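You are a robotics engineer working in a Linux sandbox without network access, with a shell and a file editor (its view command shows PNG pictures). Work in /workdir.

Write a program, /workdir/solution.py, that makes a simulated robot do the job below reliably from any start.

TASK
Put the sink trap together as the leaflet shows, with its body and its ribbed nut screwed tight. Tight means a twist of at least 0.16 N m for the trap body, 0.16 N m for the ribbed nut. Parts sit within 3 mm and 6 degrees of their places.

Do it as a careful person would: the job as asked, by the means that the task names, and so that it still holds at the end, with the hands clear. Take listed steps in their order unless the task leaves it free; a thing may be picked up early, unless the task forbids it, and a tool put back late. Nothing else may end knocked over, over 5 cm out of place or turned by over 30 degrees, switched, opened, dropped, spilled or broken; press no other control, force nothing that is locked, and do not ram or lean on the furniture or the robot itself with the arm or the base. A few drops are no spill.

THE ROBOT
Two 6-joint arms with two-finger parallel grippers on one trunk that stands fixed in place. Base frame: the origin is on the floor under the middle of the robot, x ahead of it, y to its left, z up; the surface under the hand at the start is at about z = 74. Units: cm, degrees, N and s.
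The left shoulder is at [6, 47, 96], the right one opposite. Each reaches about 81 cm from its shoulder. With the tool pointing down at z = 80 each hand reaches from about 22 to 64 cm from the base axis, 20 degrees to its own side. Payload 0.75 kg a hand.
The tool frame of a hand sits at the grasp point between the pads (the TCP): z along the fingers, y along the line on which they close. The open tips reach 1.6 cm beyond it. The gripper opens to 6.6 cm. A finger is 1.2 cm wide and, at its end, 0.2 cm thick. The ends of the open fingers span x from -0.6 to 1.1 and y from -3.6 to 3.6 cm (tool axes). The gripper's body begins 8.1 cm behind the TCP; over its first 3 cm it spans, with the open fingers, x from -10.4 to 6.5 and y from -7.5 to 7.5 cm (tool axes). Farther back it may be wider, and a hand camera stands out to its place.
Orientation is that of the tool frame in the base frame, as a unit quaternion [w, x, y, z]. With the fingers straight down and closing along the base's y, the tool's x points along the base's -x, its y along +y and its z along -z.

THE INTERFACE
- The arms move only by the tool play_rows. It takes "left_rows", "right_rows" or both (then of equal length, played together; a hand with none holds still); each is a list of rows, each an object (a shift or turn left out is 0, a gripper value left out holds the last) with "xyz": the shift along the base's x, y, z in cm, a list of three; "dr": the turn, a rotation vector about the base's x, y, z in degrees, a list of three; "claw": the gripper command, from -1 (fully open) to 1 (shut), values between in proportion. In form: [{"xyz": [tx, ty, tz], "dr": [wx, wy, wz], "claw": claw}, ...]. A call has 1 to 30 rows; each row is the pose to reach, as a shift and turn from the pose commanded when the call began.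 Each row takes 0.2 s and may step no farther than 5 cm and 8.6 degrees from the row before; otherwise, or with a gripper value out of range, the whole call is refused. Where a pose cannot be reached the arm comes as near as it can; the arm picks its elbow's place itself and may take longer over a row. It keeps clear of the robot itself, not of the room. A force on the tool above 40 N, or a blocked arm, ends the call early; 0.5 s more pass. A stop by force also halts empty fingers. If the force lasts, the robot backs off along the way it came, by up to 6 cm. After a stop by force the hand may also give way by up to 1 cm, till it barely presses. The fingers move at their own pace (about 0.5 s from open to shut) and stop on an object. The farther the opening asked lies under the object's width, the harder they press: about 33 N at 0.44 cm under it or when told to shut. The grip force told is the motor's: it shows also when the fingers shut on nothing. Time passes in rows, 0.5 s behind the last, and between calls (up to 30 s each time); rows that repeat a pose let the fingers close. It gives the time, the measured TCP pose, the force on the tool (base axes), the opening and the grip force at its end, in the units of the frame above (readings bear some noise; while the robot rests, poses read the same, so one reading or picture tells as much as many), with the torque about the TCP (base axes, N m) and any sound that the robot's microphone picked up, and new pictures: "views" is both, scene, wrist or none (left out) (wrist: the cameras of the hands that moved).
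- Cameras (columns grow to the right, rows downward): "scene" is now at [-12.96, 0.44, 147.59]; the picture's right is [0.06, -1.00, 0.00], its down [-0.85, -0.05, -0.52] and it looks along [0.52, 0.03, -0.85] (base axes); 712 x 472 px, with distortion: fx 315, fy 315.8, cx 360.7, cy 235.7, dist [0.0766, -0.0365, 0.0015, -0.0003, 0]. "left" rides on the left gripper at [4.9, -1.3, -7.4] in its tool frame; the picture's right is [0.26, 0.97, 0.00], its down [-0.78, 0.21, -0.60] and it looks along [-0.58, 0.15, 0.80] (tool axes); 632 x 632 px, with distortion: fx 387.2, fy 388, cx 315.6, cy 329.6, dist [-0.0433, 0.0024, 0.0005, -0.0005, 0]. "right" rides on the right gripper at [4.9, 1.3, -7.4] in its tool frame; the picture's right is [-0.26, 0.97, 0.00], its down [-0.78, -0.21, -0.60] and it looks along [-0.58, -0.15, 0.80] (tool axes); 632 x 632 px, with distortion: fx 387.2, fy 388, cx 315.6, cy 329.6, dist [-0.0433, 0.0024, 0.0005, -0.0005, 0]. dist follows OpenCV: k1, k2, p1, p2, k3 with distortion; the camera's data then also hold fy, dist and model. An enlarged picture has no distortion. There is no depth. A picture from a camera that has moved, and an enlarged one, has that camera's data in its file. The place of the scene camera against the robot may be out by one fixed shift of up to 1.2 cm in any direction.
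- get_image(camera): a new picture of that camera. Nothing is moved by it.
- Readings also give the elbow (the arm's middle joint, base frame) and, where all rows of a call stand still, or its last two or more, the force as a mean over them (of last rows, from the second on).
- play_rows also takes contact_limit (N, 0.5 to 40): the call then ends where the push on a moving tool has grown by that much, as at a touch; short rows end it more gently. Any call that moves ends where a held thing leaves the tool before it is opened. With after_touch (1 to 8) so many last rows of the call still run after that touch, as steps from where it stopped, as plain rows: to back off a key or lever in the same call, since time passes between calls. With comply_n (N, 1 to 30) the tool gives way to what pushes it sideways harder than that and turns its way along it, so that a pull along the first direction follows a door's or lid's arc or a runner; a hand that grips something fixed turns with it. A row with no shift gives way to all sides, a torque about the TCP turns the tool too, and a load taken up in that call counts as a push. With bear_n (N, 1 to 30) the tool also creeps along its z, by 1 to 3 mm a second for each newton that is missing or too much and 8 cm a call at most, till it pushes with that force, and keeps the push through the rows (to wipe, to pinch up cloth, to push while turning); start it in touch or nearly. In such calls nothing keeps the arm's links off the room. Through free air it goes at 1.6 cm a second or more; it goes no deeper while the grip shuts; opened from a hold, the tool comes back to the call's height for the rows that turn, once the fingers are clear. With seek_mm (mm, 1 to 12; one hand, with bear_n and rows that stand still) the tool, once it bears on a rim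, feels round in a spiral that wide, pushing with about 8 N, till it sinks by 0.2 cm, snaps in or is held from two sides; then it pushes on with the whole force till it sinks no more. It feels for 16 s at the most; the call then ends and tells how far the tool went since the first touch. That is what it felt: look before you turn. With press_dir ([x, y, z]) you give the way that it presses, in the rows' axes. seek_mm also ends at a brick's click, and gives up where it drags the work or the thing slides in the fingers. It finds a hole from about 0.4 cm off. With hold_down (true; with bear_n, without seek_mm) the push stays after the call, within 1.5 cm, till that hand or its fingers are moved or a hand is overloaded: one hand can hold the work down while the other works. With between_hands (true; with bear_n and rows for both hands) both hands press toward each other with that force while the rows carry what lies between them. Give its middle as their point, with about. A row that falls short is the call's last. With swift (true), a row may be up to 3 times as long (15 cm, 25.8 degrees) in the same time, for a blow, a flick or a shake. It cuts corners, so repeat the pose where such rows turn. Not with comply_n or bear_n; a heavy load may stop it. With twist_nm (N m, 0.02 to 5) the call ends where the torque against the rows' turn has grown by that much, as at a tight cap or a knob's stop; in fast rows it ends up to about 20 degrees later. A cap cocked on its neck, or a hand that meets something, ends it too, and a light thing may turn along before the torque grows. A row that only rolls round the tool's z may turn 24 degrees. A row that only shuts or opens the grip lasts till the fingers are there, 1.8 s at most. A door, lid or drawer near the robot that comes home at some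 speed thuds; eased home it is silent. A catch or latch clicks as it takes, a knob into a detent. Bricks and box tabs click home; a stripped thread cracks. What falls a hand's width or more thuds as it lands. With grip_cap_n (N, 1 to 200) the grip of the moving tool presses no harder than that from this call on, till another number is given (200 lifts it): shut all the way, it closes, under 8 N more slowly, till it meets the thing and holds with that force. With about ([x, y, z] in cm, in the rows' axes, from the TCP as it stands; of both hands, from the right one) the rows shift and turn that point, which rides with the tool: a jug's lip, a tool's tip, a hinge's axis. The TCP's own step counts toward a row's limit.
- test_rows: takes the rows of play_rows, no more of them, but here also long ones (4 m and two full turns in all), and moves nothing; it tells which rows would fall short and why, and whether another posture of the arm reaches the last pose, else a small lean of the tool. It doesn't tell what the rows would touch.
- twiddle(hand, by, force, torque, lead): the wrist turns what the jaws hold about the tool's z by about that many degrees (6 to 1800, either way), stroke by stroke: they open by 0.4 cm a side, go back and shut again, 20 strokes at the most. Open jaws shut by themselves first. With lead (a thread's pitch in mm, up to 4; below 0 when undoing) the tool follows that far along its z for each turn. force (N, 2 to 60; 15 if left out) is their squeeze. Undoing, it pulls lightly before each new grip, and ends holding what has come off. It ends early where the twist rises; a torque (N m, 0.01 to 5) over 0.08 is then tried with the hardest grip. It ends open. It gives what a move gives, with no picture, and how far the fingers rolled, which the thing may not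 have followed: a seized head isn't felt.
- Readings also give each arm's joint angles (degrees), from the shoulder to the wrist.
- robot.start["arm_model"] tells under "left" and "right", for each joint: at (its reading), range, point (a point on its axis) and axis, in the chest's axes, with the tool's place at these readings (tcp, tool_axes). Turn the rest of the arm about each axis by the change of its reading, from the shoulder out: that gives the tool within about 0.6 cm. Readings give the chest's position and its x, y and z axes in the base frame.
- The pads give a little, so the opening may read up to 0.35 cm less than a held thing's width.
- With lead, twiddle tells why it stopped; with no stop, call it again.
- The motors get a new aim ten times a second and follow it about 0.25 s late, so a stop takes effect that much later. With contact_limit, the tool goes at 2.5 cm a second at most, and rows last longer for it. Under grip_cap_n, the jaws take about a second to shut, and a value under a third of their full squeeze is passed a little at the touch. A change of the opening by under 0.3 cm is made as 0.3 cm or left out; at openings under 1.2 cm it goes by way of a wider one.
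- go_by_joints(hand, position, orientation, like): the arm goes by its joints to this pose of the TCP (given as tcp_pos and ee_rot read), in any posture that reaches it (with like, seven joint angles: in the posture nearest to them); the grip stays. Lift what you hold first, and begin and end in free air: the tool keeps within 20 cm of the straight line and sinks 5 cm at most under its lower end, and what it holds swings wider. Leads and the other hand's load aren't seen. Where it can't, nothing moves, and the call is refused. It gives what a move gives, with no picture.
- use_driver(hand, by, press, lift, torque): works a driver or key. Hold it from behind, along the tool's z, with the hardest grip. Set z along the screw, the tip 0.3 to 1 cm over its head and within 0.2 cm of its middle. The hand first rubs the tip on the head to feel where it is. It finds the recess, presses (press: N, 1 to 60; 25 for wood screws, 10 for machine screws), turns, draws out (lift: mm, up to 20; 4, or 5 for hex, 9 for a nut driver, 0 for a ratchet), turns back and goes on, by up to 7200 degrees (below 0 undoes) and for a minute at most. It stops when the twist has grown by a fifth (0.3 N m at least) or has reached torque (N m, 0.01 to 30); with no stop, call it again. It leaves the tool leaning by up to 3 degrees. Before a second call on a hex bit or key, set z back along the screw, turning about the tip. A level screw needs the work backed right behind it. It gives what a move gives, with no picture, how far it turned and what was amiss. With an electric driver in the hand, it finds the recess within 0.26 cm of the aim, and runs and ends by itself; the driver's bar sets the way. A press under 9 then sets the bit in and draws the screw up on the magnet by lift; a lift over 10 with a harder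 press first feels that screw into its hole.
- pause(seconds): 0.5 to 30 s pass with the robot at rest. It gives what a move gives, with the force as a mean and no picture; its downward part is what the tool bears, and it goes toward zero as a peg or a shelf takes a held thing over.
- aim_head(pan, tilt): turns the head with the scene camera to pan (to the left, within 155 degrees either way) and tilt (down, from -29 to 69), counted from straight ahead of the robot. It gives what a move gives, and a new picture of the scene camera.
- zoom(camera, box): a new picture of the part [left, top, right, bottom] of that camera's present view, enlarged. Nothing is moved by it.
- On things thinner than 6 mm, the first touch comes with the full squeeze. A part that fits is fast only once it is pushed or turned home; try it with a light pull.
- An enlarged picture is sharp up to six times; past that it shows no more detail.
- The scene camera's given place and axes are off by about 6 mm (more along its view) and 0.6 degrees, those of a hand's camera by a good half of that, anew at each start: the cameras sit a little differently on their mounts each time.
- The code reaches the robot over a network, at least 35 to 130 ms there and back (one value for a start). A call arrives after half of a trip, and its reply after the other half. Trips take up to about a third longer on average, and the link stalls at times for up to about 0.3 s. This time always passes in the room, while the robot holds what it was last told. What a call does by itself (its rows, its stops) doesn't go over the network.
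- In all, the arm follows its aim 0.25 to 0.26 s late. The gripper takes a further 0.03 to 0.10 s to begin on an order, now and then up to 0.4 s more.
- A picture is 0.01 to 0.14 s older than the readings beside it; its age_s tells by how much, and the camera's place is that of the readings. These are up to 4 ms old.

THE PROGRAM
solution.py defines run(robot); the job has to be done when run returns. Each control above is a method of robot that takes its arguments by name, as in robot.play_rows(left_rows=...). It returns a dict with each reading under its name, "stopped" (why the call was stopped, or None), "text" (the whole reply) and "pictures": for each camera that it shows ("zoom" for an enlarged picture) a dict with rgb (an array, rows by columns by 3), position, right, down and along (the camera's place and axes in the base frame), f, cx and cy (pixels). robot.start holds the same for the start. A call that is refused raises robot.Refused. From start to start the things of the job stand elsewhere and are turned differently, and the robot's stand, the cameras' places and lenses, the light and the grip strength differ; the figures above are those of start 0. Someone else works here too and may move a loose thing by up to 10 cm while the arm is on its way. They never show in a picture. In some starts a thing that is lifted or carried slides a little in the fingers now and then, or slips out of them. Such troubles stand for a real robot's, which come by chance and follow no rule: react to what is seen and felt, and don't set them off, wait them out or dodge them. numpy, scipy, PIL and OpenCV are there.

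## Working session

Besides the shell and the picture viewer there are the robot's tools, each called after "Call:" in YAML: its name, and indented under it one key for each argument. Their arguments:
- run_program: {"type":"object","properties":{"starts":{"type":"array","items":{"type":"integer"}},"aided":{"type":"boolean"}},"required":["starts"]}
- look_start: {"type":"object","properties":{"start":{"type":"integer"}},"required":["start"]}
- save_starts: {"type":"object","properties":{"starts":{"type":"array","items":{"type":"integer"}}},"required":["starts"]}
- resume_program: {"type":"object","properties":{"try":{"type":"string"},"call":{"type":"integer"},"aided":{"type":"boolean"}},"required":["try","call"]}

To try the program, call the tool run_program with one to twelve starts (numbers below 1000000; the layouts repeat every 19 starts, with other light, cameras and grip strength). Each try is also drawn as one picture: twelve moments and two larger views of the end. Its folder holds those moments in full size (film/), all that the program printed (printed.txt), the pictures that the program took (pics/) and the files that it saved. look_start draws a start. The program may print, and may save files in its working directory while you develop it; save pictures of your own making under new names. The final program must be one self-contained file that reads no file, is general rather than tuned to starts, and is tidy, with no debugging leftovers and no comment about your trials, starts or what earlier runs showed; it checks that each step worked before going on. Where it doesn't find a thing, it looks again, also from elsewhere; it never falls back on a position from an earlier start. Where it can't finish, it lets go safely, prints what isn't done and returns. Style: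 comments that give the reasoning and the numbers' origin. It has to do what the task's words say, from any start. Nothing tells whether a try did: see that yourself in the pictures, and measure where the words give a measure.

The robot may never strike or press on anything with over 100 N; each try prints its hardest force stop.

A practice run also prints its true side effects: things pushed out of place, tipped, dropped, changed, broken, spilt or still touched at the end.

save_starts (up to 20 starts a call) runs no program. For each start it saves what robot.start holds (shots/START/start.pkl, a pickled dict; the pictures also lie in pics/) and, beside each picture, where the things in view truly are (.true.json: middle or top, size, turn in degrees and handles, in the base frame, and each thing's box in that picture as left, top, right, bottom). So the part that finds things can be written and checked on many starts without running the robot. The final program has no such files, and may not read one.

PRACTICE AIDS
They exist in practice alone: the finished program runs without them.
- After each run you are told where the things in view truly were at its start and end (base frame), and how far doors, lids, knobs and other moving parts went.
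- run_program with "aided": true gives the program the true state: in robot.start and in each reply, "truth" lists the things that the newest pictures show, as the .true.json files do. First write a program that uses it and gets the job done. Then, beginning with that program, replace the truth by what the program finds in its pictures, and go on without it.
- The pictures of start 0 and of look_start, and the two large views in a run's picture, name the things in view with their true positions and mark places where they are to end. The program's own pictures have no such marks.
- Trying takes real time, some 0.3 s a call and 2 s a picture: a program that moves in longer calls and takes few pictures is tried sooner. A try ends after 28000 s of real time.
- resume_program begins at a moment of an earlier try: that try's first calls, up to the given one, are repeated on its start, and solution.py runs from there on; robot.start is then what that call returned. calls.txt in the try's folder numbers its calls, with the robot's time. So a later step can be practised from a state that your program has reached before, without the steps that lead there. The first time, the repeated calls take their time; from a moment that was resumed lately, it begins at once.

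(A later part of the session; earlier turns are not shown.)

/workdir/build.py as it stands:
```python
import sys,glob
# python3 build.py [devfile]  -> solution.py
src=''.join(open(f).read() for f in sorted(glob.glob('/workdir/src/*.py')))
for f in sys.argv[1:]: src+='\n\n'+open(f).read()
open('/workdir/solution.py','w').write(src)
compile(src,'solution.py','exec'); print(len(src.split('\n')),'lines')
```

View /workdir/runs/045_start20/film.png

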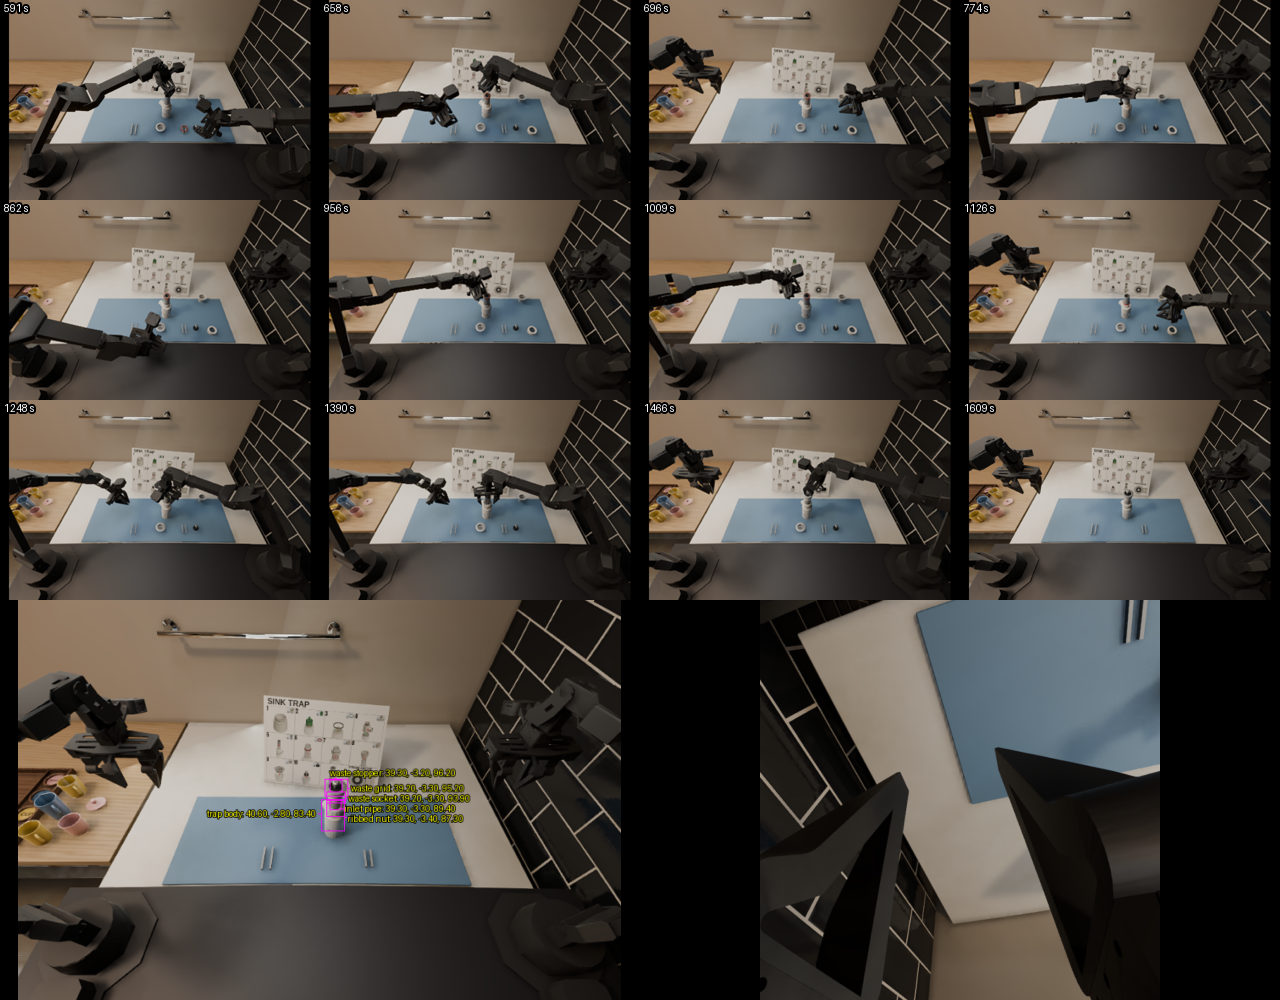

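```bash
cd /workdir; ls; wc -l src/*.py rec.py build.py
```

```text
an.py
build.py
dev.py
finger.pkl
last.sh
lg.sh
lib0.py
mont.py
off.py
p1.py
p10.py
p11.py
p12.py
p13.py
p2.py
p3.py
p4.py
p5.py
p6.py
p7.py
p8.py
p9.py
pc.py
pics
poses.pkl
prof.py
rec.py
runs
shots
solution.py
src
src_old
start0
t1.py
t10.py
t11.py
t12.py
t13.py
t14.py
t15.py
t2.py
t3.py
t4.py
t5.py
t6.py
t7.py
t8.py
t9.py
v
x1.py
x2.py
    95 src/a_geom.py
   187 src/b_shapes.py
   278 src/c_vision.py
    98 src/d_belief.py
   255 src/e_arm.py
   253 src/f_world.py
   225 src/g_plan.py
   241 src/h_hands.py
   365 src/i_job.py
   113 rec.py
     6 build.py
  2116 total
```

```bash
cd /workdir; cat src/a_geom.py src/b_shapes.py
```

```text
import collections
import contextlib
import itertools

import cv2
import numpy as np
from scipy.spatial import ConvexHull
from scipy.spatial.transform import Rotation


class Trouble(Exception):
    """A step didn't work out."""


# ------------------------------------------------------------------------------------------
# Geometry.  Lengths are in cm, angles in degrees, poses are 4 x 4 matrices in the base frame.
# ------------------------------------------------------------------------------------------
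UP = np.array([0.0, 0.0, 1.0])
DOWN = np.diag([-1.0, 1.0, -1.0])       # the tool's axes with the fingers straight down


def turn(vector):
    """The rotation matrix of a rotation vector in degrees."""
    return cv2.Rodrigues(np.radians(np.array(vector, float)))[0]


def turn_of(matrix):
    """The rotation vector, in degrees, of a rotation matrix."""
    return np.degrees(Rotation.from_matrix(matrix).as_rotvec())


def yaw(angle):
    return turn([0, 0, angle])


def pitch(angle):
    return turn([0, angle, 0])


def pose(place=(0, 0, 0), axes=None):
    result = np.eye(4)
    result[:3, 3] = place
    if axes is not None:
        result[:3, :3] = axes
    return result


def inverse(frame):
    return pose(-frame[:3, :3].T @ frame[:3, 3], frame[:3, :3].T)


def apply(frame, points):
    return np.asarray(points, float) @ frame[:3, :3].T + frame[:3, 3]


def about(point, vector, shift=(0, 0, 0)):
    """The motion that turns about a point and then shifts."""
    axes = turn(vector)
    return pose(np.asarray(point) - axes @ point + shift, axes)


def length(vector):
    return float(np.linalg.norm(vector))


def unit(vector):
    return np.asarray(vector, float) / max(length(vector), 1e-12)


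def swing(start, end):
    """The shortest rotation vector that takes one direction into another."""
    normal = np.cross(start, end)
    return unit(normal) * np.degrees(np.arctan2(length(normal), np.dot(start, end)))


def lean(frame):
    """By how many degrees a frame's z leans from the vertical."""
    return length(swing(frame[:3, 2], UP))


def upright(frame):
    """The nearest frame whose z is vertical, up or down."""
    return about(frame[:3, 3], swing(frame[:3, 2], UP * np.sign(frame[2, 2]))) @ frame


def bearing(vector):
    return float(np.degrees(np.arctan2(vector[1], vector[0])))


def heading(angle):
    return np.array([np.cos(np.radians(angle)), np.sin(np.radians(angle)), 0.0])


def wrap(angle):
    return (angle + 180.0) % 360.0 - 180.0


# ------------------------------------------------------------------------------------------
# The parts.  Each is made of turned solids, given by their section (radius, height).
# ------------------------------------------------------------------------------------------
class Lathe:
    """A solid of revolution about its z; the section runs anticlockwise round the material."""

    def __init__(self, section, frame=None, faint=()):
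        self.frame = np.eye(4) if frame is None else frame
        self.start = np.array(section, float)
        self.end = np.roll(self.start, -1, 0)
        along = self.end - self.start
        self.normal = along[:, ::-1] * [1, -1] / np.linalg.norm(along, axis=1)[:, None]
        self.faint = faint          # corners that show no line unless they are the silhouette
        self.radius, (self.low, self.high) = self.start[:, 0].max(), np.sort(self.start[:, 1])[[0, -1]]

    def edges(self, eye, step):
        """Points, tangents and weights of the rims and silhouettes as seen from eye."""
        away, side = np.hypot(eye[0], eye[1]), np.arctan2(eye[1], eye[0])
        points, tangents, weights = [], [], []
        for i, ((r, z), (r2, z2), normal) in enumerate(zip(self.start, self.end, self.normal)):
            if r > 0.05:
                angle = side + np.linspace(0, 2 * np.pi, int(2 * np.pi * r / step) + 8, endpoint=False)
                facing = [n[0] * (away * np.cos(angle - side) - r) + n[1] * (eye[2] - z) > 0
                          for n in (self.normal[i - 1], normal)]
                sharp = self.normal[i - 1] @ normal < 0.9 and i not in self.faint
                weight = np.where(facing[0] ^ facing[1], 1.0, 0.6 * (facing[0] & sharp))
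                angle, weight = angle[weight > 0], weight[weight > 0]
                cos, sin = np.cos(angle), np.sin(angle)
                points.append(np.stack([r * cos, r * sin, np.full(len(cos), z)], 1))
                tangents.append(np.stack([-sin, cos, 0 * cos], 1))
                weights.append(weight)
            if normal[0] > 0.2:
                cos = (r - normal[1] * (eye[2] - z) / normal[0]) / max(away, 1e-6)
                size = np.hypot(r2 - r, z2 - z)
                count = int(round(size / step))
                for angle in (side + np.arccos(cos) * np.array([-1, 1]) if abs(cos) < 1 and count else ()):
                    a, b = (np.array([q * np.cos(angle), q * np.sin(angle), h]) for q, h in ((r, z), (r2, z2)))
                    points.append(a + (np.arange(count)[:, None] + 0.5) / count * (b - a))
                    tangents.append(np.tile((b - a) / size, (count, 1)))
                    weights.append(np.ones(count))
        return np.concatenate(points), np.concatenate(tangents), np.concatenate(weights)

    def hides(self, eye, points):
        """Which points have this solid between themselves and the eye."""
        ray = eye - points
        ray /= np.linalg.norm(ray, axis=1)[:, None]
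        # The solid is taken 0.1 mm thinner, so that it doesn't hide its own silhouette.
        (r0, z0), (r1, z1) = (self.start - 0.01 * self.normal).T, (self.end - 0.01 * self.normal).T
        p2 = (points[:, :2] ** 2).sum(1)[:, None]
        pd = (points[:, :2] * ray[:, :2]).sum(1)[:, None]
        d2 = (ray[:, :2] ** 2).sum(1)[:, None]
        pz, dz = points[:, 2:], ray[:, 2:]
        flat = np.abs(z1 - z0) < 1e-6
        with np.errstate(all="ignore"):
            t = (z0[flat] - pz) / dz
            radius = np.sqrt(p2 + 2 * t * pd + t * t * d2)
            hidden = ((t > 0.04) & ((radius - r0[flat]) * (radius - r1[flat]) < 0)).any(1)
            r0, z0, r1, z1 = r0[~flat], z0[~flat], r1[~flat], z1[~flat]
            slope = (r1 - r0) / (z1 - z0)
            here, grows = r0 + slope * (pz - z0), slope * dz
            a, b, c = d2 - grows ** 2, pd - here * grows, p2 - here ** 2
            root = np.sqrt(b * b - a * c)
            for t in ((-b - root) / a, (-b + root) / a):
                z = pz + t * dz
                hidden |= ((t > 0.04) & ((z - z0) * (z - z1) < 0)).any(1)
        return hidden

    def distance(self, points):
        """From each point to the cylinder round the solid."""
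        return np.maximum(np.hypot(points[:, 0], points[:, 1]) - self.radius,
                          np.maximum(self.low - points[:, 2], points[:, 2] - self.high))

    def skin(self):
        """Points about 1 cm apart on the surface."""
        points = []
        for a, b in zip(self.start, self.end):
            for r, z in np.linspace(a, b, int(length(b - a)) + 1, endpoint=False):
                points += [r * heading(angle) + z * UP for angle in np.arange(0, 360, 360 / int(6 * r + 1))]
        return np.array(points)


class Block:
    """The convex hull of some corners; lines are those of its edges that show as straight ones."""

    def __init__(self, corners, lines=()):
        self.frame = np.eye(4)
        self.corners = np.array(corners, float)
        self.hull = ConvexHull(self.corners)
        self.planes = np.unique(self.hull.equations.round(6), axis=0)
        self.lines = lines
        self.radius, self.high = 0.0, 0.0

    def edges(self, eye, step):
        points, tangents = [np.zeros((0, 3))], [np.zeros((0, 3))]
        for first, second in self.lines:
            a, b = self.corners[first], self.corners[second]
            count = int(length(b - a) / step) + 1
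            points.append(a + (np.arange(count)[:, None] + 0.5) / count * (b - a))
            tangents.append(np.tile(unit(b - a), (count, 1)))
        points = np.concatenate(points)
        return points, np.concatenate(tangents), np.ones(len(points))

    def hides(self, eye, points):
        """Clip each line of sight by the faces, taken 0.1 mm farther in: does a piece remain?"""
        here = points @ self.planes[:, :3].T + self.planes[:, 3] + 0.01
        there = self.planes[:, :3] @ eye + self.planes[:, 3] + 0.01
        with np.errstate(all="ignore"):
            crossing = here / (here - there)
        enters = np.where(here > 0, np.where(there < here, crossing, np.inf), 0).max(1)
        leaves = np.where((there > 0) & (here <= 0), crossing, 1).min(1)
        return enters < leaves

    def distance(self, points):
        return (points @ self.planes[:, :3].T + self.planes[:, 3]).max(1)

    def skin(self):
        points = []
        for a, b, c in self.corners[self.hull.simplices]:
            count = int(max(length(b - a), length(c - a), length(c - b)) / 1.5) + 1
            points += [a + (i * (b - a) + j * (c - a)) / count
                       for i in range(count + 1) for j in range(count + 1 - i)]
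        points = np.array(points)
        kept = np.unique(np.round(points / 1.2), axis=0, return_index=True)[1]
        return np.r_[self.corners, points[kept]]


def box(xs, ys, zs):
    return Block([(x, y, z) for x in xs for y in ys for z in zs])


class Shape:
    def __init__(self, name, *solids):
        self.name, self.solids = name, solids
        self.radius, self.height = solids[0].radius, solids[0].high
        self.middle = np.array([0, 0, self.height / 2])
        self.skin = np.concatenate([apply(solid.frame, solid.skin()) for solid in solids])
        self.centre = (self.skin.min(0) + self.skin.max(0)) / 2        # of the ball round it
        self.size = np.linalg.norm(self.skin - self.centre, axis=1).max()


# The sections were measured by fitting them to enlarged pictures of each part.
OUTLET_HEIGHT, OUTLET_REACH = 3.2, 5.8
BOWL = Shape("bowl", Lathe([(0, 0), (2.77, 0), (2.9, 0.18), (2.9, 4.2), (2.5, 4.2), (2.5, 5.4),
                            (2.4, 5.6), (2.2, 5.6), (2.2, 0.35), (0, 0.35)], faint=(4, 5, 8)))
BASKET = Shape("basket", Lathe([(0, 0), (1.88, 0), (2.1, 4.3), (1.9, 4.3), (1.7, 0.25), (0.5, 0.25),
                                (0.5, 6.7), (0.36, 6.8), (0, 6.8)], faint=(4, 5)))
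SEAL = Shape("seal", Lathe([(2.63, 0), (2.84, 0), (2.9, 0.07), (2.9, 0.32), (2.84, 0.4), (2.63, 0.4),
                            (2.56, 0.32), (2.56, 0.07)], faint=range(8)))
BODY = Shape("body", Lathe([(2.66, 0), (2.95, 0), (2.95, 5.2), (2.6, 5.8), (1.97, 5.8), (1.97, 7.94),
                            (1.92, 8), (1.65, 8), (1.65, 5.25), (2.66, 5.25)], faint=(5, 8, 9)),
             Lathe([(1.54, 2.7), (1.7, 2.7), (1.7, 4.8), (1.85, 4.8), (1.85, OUTLET_REACH),
                    (1.54, OUTLET_REACH)], pose([0, 0, OUTLET_HEIGHT], pitch(90)), faint=(0, 1, 2)))
PIPE = Shape("pipe", Lathe([(1.3, 0), (1.6, 0), (1.6, 8.5), (1.3, 8.5)]))
WASHER = Shape("washer", Lathe([(1.72, 0), (1.9, 0), (1.95, 0.08), (1.95, 0.5), (1.9, 0.6), (1.72, 0.6),
                                (1.64, 0.5), (1.64, 0.08)], faint=range(8)))
NUT = Shape("nut", Lathe([(2.1, 0), (2.46, 0), (2.46, 2.2), (1.66, 2.2), (1.66, 1.92), (2.1, 1.92)]))
SOCKET = Shape("socket", Lathe([(1.7, 0), (2, 0), (2, 2.08), (2.5, 2.08), (2.8, 4), (2.22, 4), (2.1, 3.85),
                                (2.1, 2.1), (1.3, 2.1), (1.3, 1.8), (1.7, 1.8)], faint=(6,)))
GRID = Shape("grid", Lathe([(0, 0), (1.9, 0), (2, 0.3), (2, 1.58), (3, 1.58), (2.9, 1.8), (1.9, 1.8),
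                            (1.77, 1.62), (1.77, 0.25), (0, 0.25)], faint=(7,)))
STOPPER = Shape("stopper", Lathe([(0, 0), (1.55, 0), (1.7, 0.8), (1.6, 1), (0.45, 1), (0.45, 1.9),
                                  (0.9, 2.18), (0.9, 3.1), (0.6, 3.3), (0, 3.3)], faint=(2, 4)))
PARTS = (BOWL, BASKET, SEAL, BODY, PIPE, WASHER, NUT, SOCKET, GRID, STOPPER)     # the leaflet's order
RINGS = (SEAL, WASHER)


def finger(side):
    """A finger in the tool frame with the hand shut, as fitted to the hand cameras' pictures."""
    blade = [(0.9, 0, 1.45), (-0.07, 0, 1.45), (0.9, 0.2, 1.45), (-0.07, 0.2, 1.45),
             (-2.37, 0.63, -5), (2.22, 0.63, -5), (2.22, 2.95, -5), (-2.37, 2.95, -5)]
    knuckle = [(x, y, z) for y in (0.63, 3.3) for x, z in
               ((1.8, -3.9), (2.85, -5), (2.8, -5.8), (2.2, -8.1), (-2.4, -8.1), (-2.4, -5))]
    return Shape("finger", Block(np.multiply(blade, [1, side, 1]), lines=((0, 1), (1, 4), (2, 6))),
                 Block(np.multiply(knuckle, [1, side, 1])))


FINGERS = {side: finger(side) for side in (-1, 1)}
# The rail, the camera in use, the housing opposite it, and the motor up to the wrist.
PALM = Shape("palm", box((-3, 3), (-7.5, 7.5), (-11, -7.5)), box((3, 6.5), (-3, 3), (-11, -7)),
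             box((-12, -3), (-3, 3), (-14, -8.1)), box((-4, 4), (-4.5, 4.5), (-22, -11)))
WIDEST = 6.6


def fingers_at(width):
    return [(FINGERS[side], pose([0, side * width / 2, 0])) for side in (-1, 1)]
```

```bash
cd /workdir; cat src/c_vision.py src/d_belief.py
```

```text
# ------------------------------------------------------------------------------------------
# Seeing: the outlines of known shapes are fitted to the edges of pictures.
# ------------------------------------------------------------------------------------------
MARGIN = 80     # the farthest that an outline is slid, in pixels of a shrunk picture


class View:
    """One picture, its camera and its edges."""

    def __init__(self, picture):
        self.rgb = np.ascontiguousarray(picture["rgb"])
        self.height, self.width = self.rgb.shape[:2]
        axes = np.array([picture["right"], picture["down"], picture["along"]], float).T
        self.pose = pose(picture["position"], Rotation.from_matrix(axes).as_matrix())
        self.focal = np.array([picture["f"], picture.get("fy") or picture["f"]], float)
        self.centre = np.array([picture["cx"], picture["cy"]], float)
        self.dist = np.array(picture.get("dist", np.zeros(5)), float)
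        self._edges, self._layers = {}, {}

    @property
    def place(self):
        return self.pose[:3, 3]

    def project(self, points):
        local = (np.atleast_2d(points) - self.place) @ self.pose[:3, :3]
        x, y = (local[:, :2] / np.maximum(local[:, 2:], 0.3)).T
        k1, k2, p1, p2, k3 = self.dist
        r2 = np.minimum(x * x + y * y, 2.5)     # the lens model folds back far outside the picture
        radial = 1 + r2 * (k1 + r2 * (k2 + r2 * k3))
        bent = np.stack([x * radial + 2 * p1 * x * y + p2 * (r2 + 2 * x * x),
                         y * radial + p1 * (r2 + 2 * y * y) + 2 * p2 * x * y], 1)
        return bent * self.focal + self.centre

    def rays(self, pixels):
        flat = (np.atleast_2d(pixels) - self.centre) / self.focal
        flat = cv2.undistortPoints(flat.reshape(-1, 1, 2), np.eye(3), self.dist).reshape(-1, 2)
        return np.c_[flat, np.ones(len(flat))] @ self.pose[:3, :3].T

    def on_level(self, pixels, level):
        rays = self.rays(pixels)
        return self.place + rays * ((level - self.place[2]) / rays[:, 2:])

    def scale(self, point):
        """Pixels per cm at a point."""
        return self.focal[0] / max((point - self.place) @ self.pose[:3, 2], 1.0)

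    def shows(self, pixels, margin=3):
        return np.all((pixels > margin) & (pixels < np.array([self.width, self.height]) - 1 - margin), 1)

    def off_middle(self, point):
        """How far from the picture's middle a point shows; 1 is the picture's rim."""
        return np.abs(2 * self.project(point)[0] / [self.width, self.height] - 1).max()

    def edges(self, shrink=1):
        """The colour gradient's tensor (xx, xy, yy), in units of the picture's own grain."""
        if shrink not in self._edges:
            # The logarithm makes an edge in the shade count like one in the light.
            image = np.log(self.rgb.astype(np.float32) + 30)
            if shrink > 1:
                image = cv2.GaussianBlur(image, (0, 0), 0.4 * shrink)[::shrink, ::shrink]
            image = cv2.GaussianBlur(image, (0, 0), 0.9)
            dx, dy = cv2.Sobel(image, -1, 1, 0, scale=1 / 8), cv2.Sobel(image, -1, 0, 1, scale=1 / 8)
            tensor = np.stack([(dx * dx).mean(2), (dx * dy).mean(2), (dy * dy).mean(2)], 2)
            grain = max(3.0 * np.sqrt(np.median(tensor[..., 0] + tensor[..., 2])), 0.012)
            self._edges[shrink] = tensor / np.float32(grain ** 2)
        return self._edges[shrink]

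    def layers(self, shrink):
        """How clear an edge each pixel has in each of twelve directions, with a blank margin."""
        if shrink not in self._layers:
            clear = [saturate(edge_strength(self.edges(shrink), np.cos(angle), np.sin(angle)))
                     for angle in np.arange(12) * np.pi / 12]
            self._layers[shrink] = [np.pad(cv2.GaussianBlur(layer.astype(np.float32), (0, 0), 0.8), MARGIN)
                                    for layer in clear]
        return self._layers[shrink]

    def tints(self, points):
        """The colours at some points as brightness, red less blue and green, in logarithms, so
        that the light and the camera's cast cancel in the difference of two tints."""
        pixels = self.project(points)
        columns, rows = np.round(pixels[self.shows(pixels)]).astype(int).T
        red, green, blue = colour = np.log(self.rgb[rows, columns] + 10.0).T
        return np.c_[colour.mean(0), red - blue, green - colour.mean(0)]

    def tint(self, points):
        tints = self.tints(points)
        return np.median(tints, 0) if len(tints) else np.full(3, np.inf)


def edge_strength(tensor, nx, ny):
    """The gradient across a line with this normal, less what runs along it (clutter has both)."""
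    xx, xy, yy = tensor[..., 0], tensor[..., 1], tensor[..., 2]
    across = np.maximum(nx * nx * xx + 2 * nx * ny * xy + ny * ny * yy, 0)
    return np.maximum(np.sqrt(across) - 1.5 * np.sqrt(np.maximum(xx + yy - across, 0)), 0)


def saturate(strength):
    return strength ** 2 / (strength ** 2 + 1)


class Thing:
    """Shapes that move as one, at a pose."""

    def __init__(self, members, at):
        self.members = members
        self.shape = members[0][0]
        self.pose = at.copy()
        self.match = self.seen = 0.0        # the share of its visible outline on edges; its length
        self.least_match = 0.0              # that share among the edges that run the worst way
        self.evidence = None                # the normal equations of the last fit

    @property
    def middle(self):
        return apply(self.pose, self.shape.middle)

    def solids(self):
        return [(solid, self.pose @ at @ solid.frame) for shape, at in self.members
                for solid in shape.solids]

    def motion_to(self, other):
        """The shift of its middle and the turn that would bring it to another pose."""
        return np.r_[apply(other, self.shape.middle) - self.middle,
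                     turn_of(other[:3, :3] @ self.pose[:3, :3].T)]

    def may_hide(self, eye, other):
        """Do the balls round the two overlap as seen from eye?"""
        sights = [apply(thing.pose, thing.shape.centre) - eye for thing in (self, other)]
        spans = [np.arcsin(min(1.0, max(shape.size + length(at[:3, 3]) for shape, at in thing.members)
                               / length(sight))) for thing, sight in zip((self, other), sights)]
        return max(spans) > 1.5 or np.arccos(np.clip(unit(sights[0]) @ unit(sights[1]), -1, 1)) < sum(spans)

    def visible(self, view, points, others):
        """Which of its points are in the picture and hidden neither by itself nor by others."""
        keep = view.shows(view.project(points)) & ((points - view.place) @ view.pose[:3, 2] > 1)
        for solid, at in [solid for thing in (self, *others) for solid in thing.solids()]:
            back = inverse(at)
            keep[keep] = ~solid.hides(apply(back, view.place), apply(back, points[keep]))
        return keep

    def face(self, view, others=()):
        """The points of its first shape's surface that show."""
        points = apply(self.pose, self.shape.skin)
        return points[self.visible(view, points, others)]

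    def outline(self, view, others=(), spacing=7.0):
        """Visible edge points: in space, in the picture, their normals there, their weights."""
        step = max(spacing / view.scale(self.middle), 0.08)
        found = []
        for solid, at in self.solids():
            points, tangents, weights = solid.edges(apply(inverse(at), view.place), step)
            found.append((apply(at, points), tangents @ at[:3, :3].T, weights))
        points, tangents, weights = (np.concatenate(column) for column in zip(*found))
        keep = self.visible(view, points, others)
        points, tangents, weights = points[keep], tangents[keep], weights[keep]
        pixels = view.project(points)
        along = view.project(points + 0.01 * tangents) - pixels
        size = np.maximum(np.linalg.norm(along, axis=1), 1e-9)
        normals = np.stack([-along[:, 1], along[:, 0]], 1) / size[:, None]
        # Points that crowd in the picture, where an edge runs away from the camera, count less.
        weights = weights * np.minimum(size / (0.01 * view.scale(self.middle)), 1.0) * step
        return points, pixels, normals, weights


def nearest_edges(view, pixels, normals, reach):
    """For each point the offset along its normal to the likeliest edge, and how clear that is."""
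    shrink = 1 if reach < 7 else 2 if reach < 16 else 4
    half = int(np.ceil(2.2 * reach / shrink)) + 1
    offsets = np.arange(-half, half + 1, dtype=np.float32)
    tensor = 0
    for slide in (-1.5, 0, 1.5):        # three parallel probes average out the grain
        start = pixels / shrink + slide * normals[:, ::-1] * [1, -1]
        grid = (start[:, None] + offsets[None, :, None] * normals[:, None]).astype(np.float32)
        tensor = tensor + cv2.remap(view.edges(shrink), grid, None, cv2.INTER_LINEAR) / 3
    strength = edge_strength(tensor, normals[:, :1], normals[:, 1:])
    before, here, after = strength[:, :-2], strength[:, 1:-1], strength[:, 2:]
    fine = np.clip(0.5 * (before - after) / np.minimum(before - 2 * here + after, -1e-6), -0.5, 0.5)
    where = (offsets[1:-1] + fine) * shrink
    merit = ((here >= before) & (here > after)) * saturate(here) * np.exp(-0.5 * (where / reach) ** 2)
    best = np.argmax(merit * (1 + here) ** 0.25, 1)
    rows = np.arange(len(best))
    return where[rows, best], merit[rows, best]


def slide_search(view, thing, others, reach, grain=0.07):
    """The three best shifts across the view, up to reach cm, that lay the outline on edges.
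    A grain of 0.7 mm resolves the thinnest rims; a coarser one forgives a rougher guess."""
    scale = view.scale(thing.middle)
    shrink = int(max(1, round(scale * grain)))
    _, pixels, normals, weights = thing.outline(view, others, spacing=4.0 * shrink)
    if len(pixels) < 8:
        return []
    span = min(int(np.ceil(reach * scale / shrink)), MARGIN - 1)
    layers = view.layers(shrink)
    bins = np.round(np.arctan2(normals[:, 1], normals[:, 0]) / (np.pi / 12)).astype(int) % 12
    total = np.zeros((2 * span + 1, 2 * span + 1), np.float32)
    for (u, v), k, weight in zip(np.round(pixels / shrink).astype(int) + MARGIN - span, bins, weights):
        total += np.float32(weight) * layers[k][v:v + 2 * span + 1, u:u + 2 * span + 1]
    total /= weights.sum()
    peaks = np.argwhere(total >= cv2.dilate(total, np.ones((5, 5))))
    peaks = peaks[np.argsort(-total[tuple(peaks.T)])[:3]]
    middle = view.project(thing.middle)[0]
    distance = length(thing.middle - view.place)
    result = []
    for row, column in peaks:
        ray = unit(view.rays(middle + np.array([column - span, row - span]) * shrink)[0])
        # The view is turned, not shifted, onto the edges: that keeps the outline's shape.
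        result.append((float(total[row, column]),
                       about(view.place, swing((thing.middle - view.place) / distance, ray))))
    return result


def outline_slope(view, middle, points, pixels, normals):
    """By how many pixels each point of an outline moves outward with a shift and a turn."""
    slope = np.stack([((view.project(points + 0.01 * axis) - pixels) * normals).sum(1)
                      for axis in np.eye(3)], 1) / 0.01
    return np.c_[slope, np.radians(np.cross(points - middle, slope))]


def settle(view, thing, others, expected, doubt, reaches=(0.2, 0.12, 0.07, 0.04, 0.03)):
    """Gauss-Newton steps that pull the outline onto the edges within reach (cm), against a spring
    toward the expected pose that is as soft as the doubt (a covariance) about it."""
    stiffness = np.linalg.inv(doubt)
    thing.match = thing.seen = 0.0
    for reach in reaches:
        middle = thing.middle
        points, pixels, normals, weights = thing.outline(view, others)
        if len(points) < 8:
            return
        scale = view.scale(middle)
        misses, merits = nearest_edges(view, pixels, normals, max(reach * scale, 1.0))
        # An edge is good to about 0.1 mm plus half a pixel, anew along each cm of outline.
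        noise = 0.01 * scale + 0.5
        rows, misses = outline_slope(view, middle, points, pixels, normals) / noise, misses / noise
        robust = weights * merits
        for width in (4.0, 2.0, 1.2, 1.2):
            normal, pull = rows.T @ (rows * robust[:, None]), rows.T @ (robust * misses)
            step = np.linalg.solve(normal + stiffness, pull + stiffness @ thing.motion_to(expected))
            robust = weights * merits / (1 + ((misses - rows @ step) / (width * max(1, reach / 0.05))) ** 2)
        thing.pose = about(middle, step[3:], step[:3]) @ thing.pose
        thing.evidence = normal, pull - normal @ step
    _, pixels, normals, weights = thing.outline(view, others)
    if len(pixels) >= 8:
        merits = nearest_edges(view, pixels, normals, 0.02 * scale + 0.7)[1]
        thing.seen, thing.match = weights.sum(), weights @ merits / weights.sum()
        ways = weights * (normals @ [np.cos(np.arange(8) * np.pi / 8), np.sin(np.arange(8) * np.pi / 8)]).T ** 4
        thing.least_match = (ways @ merits / (ways.sum(1) + 1e-9)).min()


def locate(view, thing, others, doubt):
    """Find a thing near its pose: slide a few likely outlines over the view, settle the best."""
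    expected, middle = thing.pose, thing.middle
    sight = unit(middle - view.place)
    across = np.eye(3) - np.outer(sight, sight)
    reach = 2 * np.sqrt(np.linalg.eigvalsh(across @ doubt[:3, :3] @ across)[-1])
    others = [other for other in others if other.may_hide(view.place, thing)]
    points, pixels, normals, _ = thing.outline(view, others)
    if len(points) < 8:
        return
    # The ways in which the doubt changes the outline's form by more than 0.6 mm are tried out.
    rows = outline_slope(view, middle, points, pixels, normals)
    rows = (rows - normals @ np.linalg.lstsq(normals, rows, rcond=None)[0]) / view.scale(middle)
    root = np.linalg.cholesky(doubt)
    sizes, ways = np.linalg.eigh(root.T @ rows.T @ rows @ root / len(rows))
    found = []
    for motion in [np.zeros(6)] + [share * root @ way for size, way in zip(sizes, ways.T)
                                   if size > 0.06 ** 2 for share in (-0.8, 0.8)]:
        thing.pose = about(middle, motion[3:], motion[:3]) @ expected
        found += [(merit, move @ thing.pose) for merit, move in slide_search(view, thing, others, reach)]
    found.sort(key=lambda entry: -entry[0])
    best = (0.0, 0.0, expected, None)
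    for start in [start for merit, start in found[:4] if merit > 0.7 * found[0][0]] + [expected]:
        thing.pose = start
        settle(view, thing, others, expected, doubt)
        if thing.match > best[0]:
            best = (thing.match, thing.seen, thing.pose, thing.evidence)
    thing.match, thing.seen, thing.pose, thing.evidence = best


# ------------------------------------------------------------------------------------------
# Knowing: one Kalman filter holds the errors of the arms and cameras and the parts' poses.
# ------------------------------------------------------------------------------------------
class Belief:
    """The joint covariance of items that have six numbers each and can be nudged."""

    def __init__(self):
        self.items = []
        self.cov = np.zeros((0, 0))

    def add(self, item, spread):
        item.slot = slice(len(self.cov), len(self.cov) + 6)
        self.items.append(item)
        self.cov = np.pad(self.cov, (0, 6))
        self.loosen(item, spread)
        return item

    def loosen(self, item, spread, hinge=None):
        """Add doubt; that of a frame's turn is about the hinge, a point in its carrier's frame."""
        root = np.diag(spread * np.ones(6))
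        if hinge is not None:
            root[:3, 3:] = np.radians(np.cross(root[3:, 3:], apply(item.local, item.pivot) - hinge)).T
        self.cov[item.slot, item.slot] += root @ root.T

    def forget(self, item, spread, hinge=None):
        self.cov[item.slot] = self.cov[:, item.slot] = 0
        self.loosen(item, spread, hinge)

    def nudge(self, change):
        for item in self.items:
            item.nudge(change[item.slot])

    def copy(self):
        return self.cov.copy(), [dict(vars(item)) for item in self.items]

    def revert(self, copy):
        self.cov = copy[0].copy()
        for item, state in zip(self.items, copy[1]):
            vars(item).update(state)


class Angles:
    """One number for each joint of an arm."""

    def __init__(self, value=0.0):
        self.value = np.full(6, value)

    def nudge(self, change):
        self.value = self.value + change


class Frame:
    """A pose in the base frame or, with a carrier, in that arm's tool frame.  Its six numbers
    are a shift along these axes and a turn about the pivot."""

    def __init__(self, local, pivot=(0, 0, 0), carrier=None):
        self.local, self.pivot, self.carrier = local, pivot, carrier

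    @property
    def pose(self):
        return self.carrier.pose @ self.local if self.carrier else self.local

    def nudge(self, change):
        self.local = about(apply(self.local, self.pivot), change[3:], change[:3]) @ self.local

    def slope(self, point, size):
        """How a point that rides on this frame shifts and turns with each number of the belief."""
        result = self.carrier.slope(point, size) if self.carrier else np.zeros((6, size))
        axes = self.carrier.pose[:3, :3] if self.carrier else np.eye(3)
        lever = point - apply(self.pose, self.pivot)
        result[:, self.slot] = np.block([[axes, np.radians(np.cross(axes.T, lever)).T],
                                         [np.zeros((3, 3)), axes]])
        return result


class Camera(Frame):
    """The pose that comes with a picture is only the first guess: its error changes with the
    wrist's roll, while the joint angles and a learnt mount give the pose to 0.2 mm."""

    def __init__(self, name, picture, carrier=None):
        self.name, self.wide = name, View(picture)
        super().__init__(inverse(carrier.pose) @ self.wide.pose if carrier else self.wide.pose, carrier=carrier)


class Part(Frame):
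    def __init__(self, shape, members=None, carrier=None):
        super().__init__(np.eye(4), shape.middle, carrier)
        self.shape, self.members = shape, members or [(shape, np.eye(4))]
        self.found = False          # whether its pose is known at all
        self.finder = None          # the camera that found it
        self.shifted = False        # whether it has been moved out of the way
        self.fitted = False         # whether it is in its place in the trap
        self.tight = 0.0            # the twist with which it is screwed down

    def thing(self):
        return Thing(self.members, self.pose)
```

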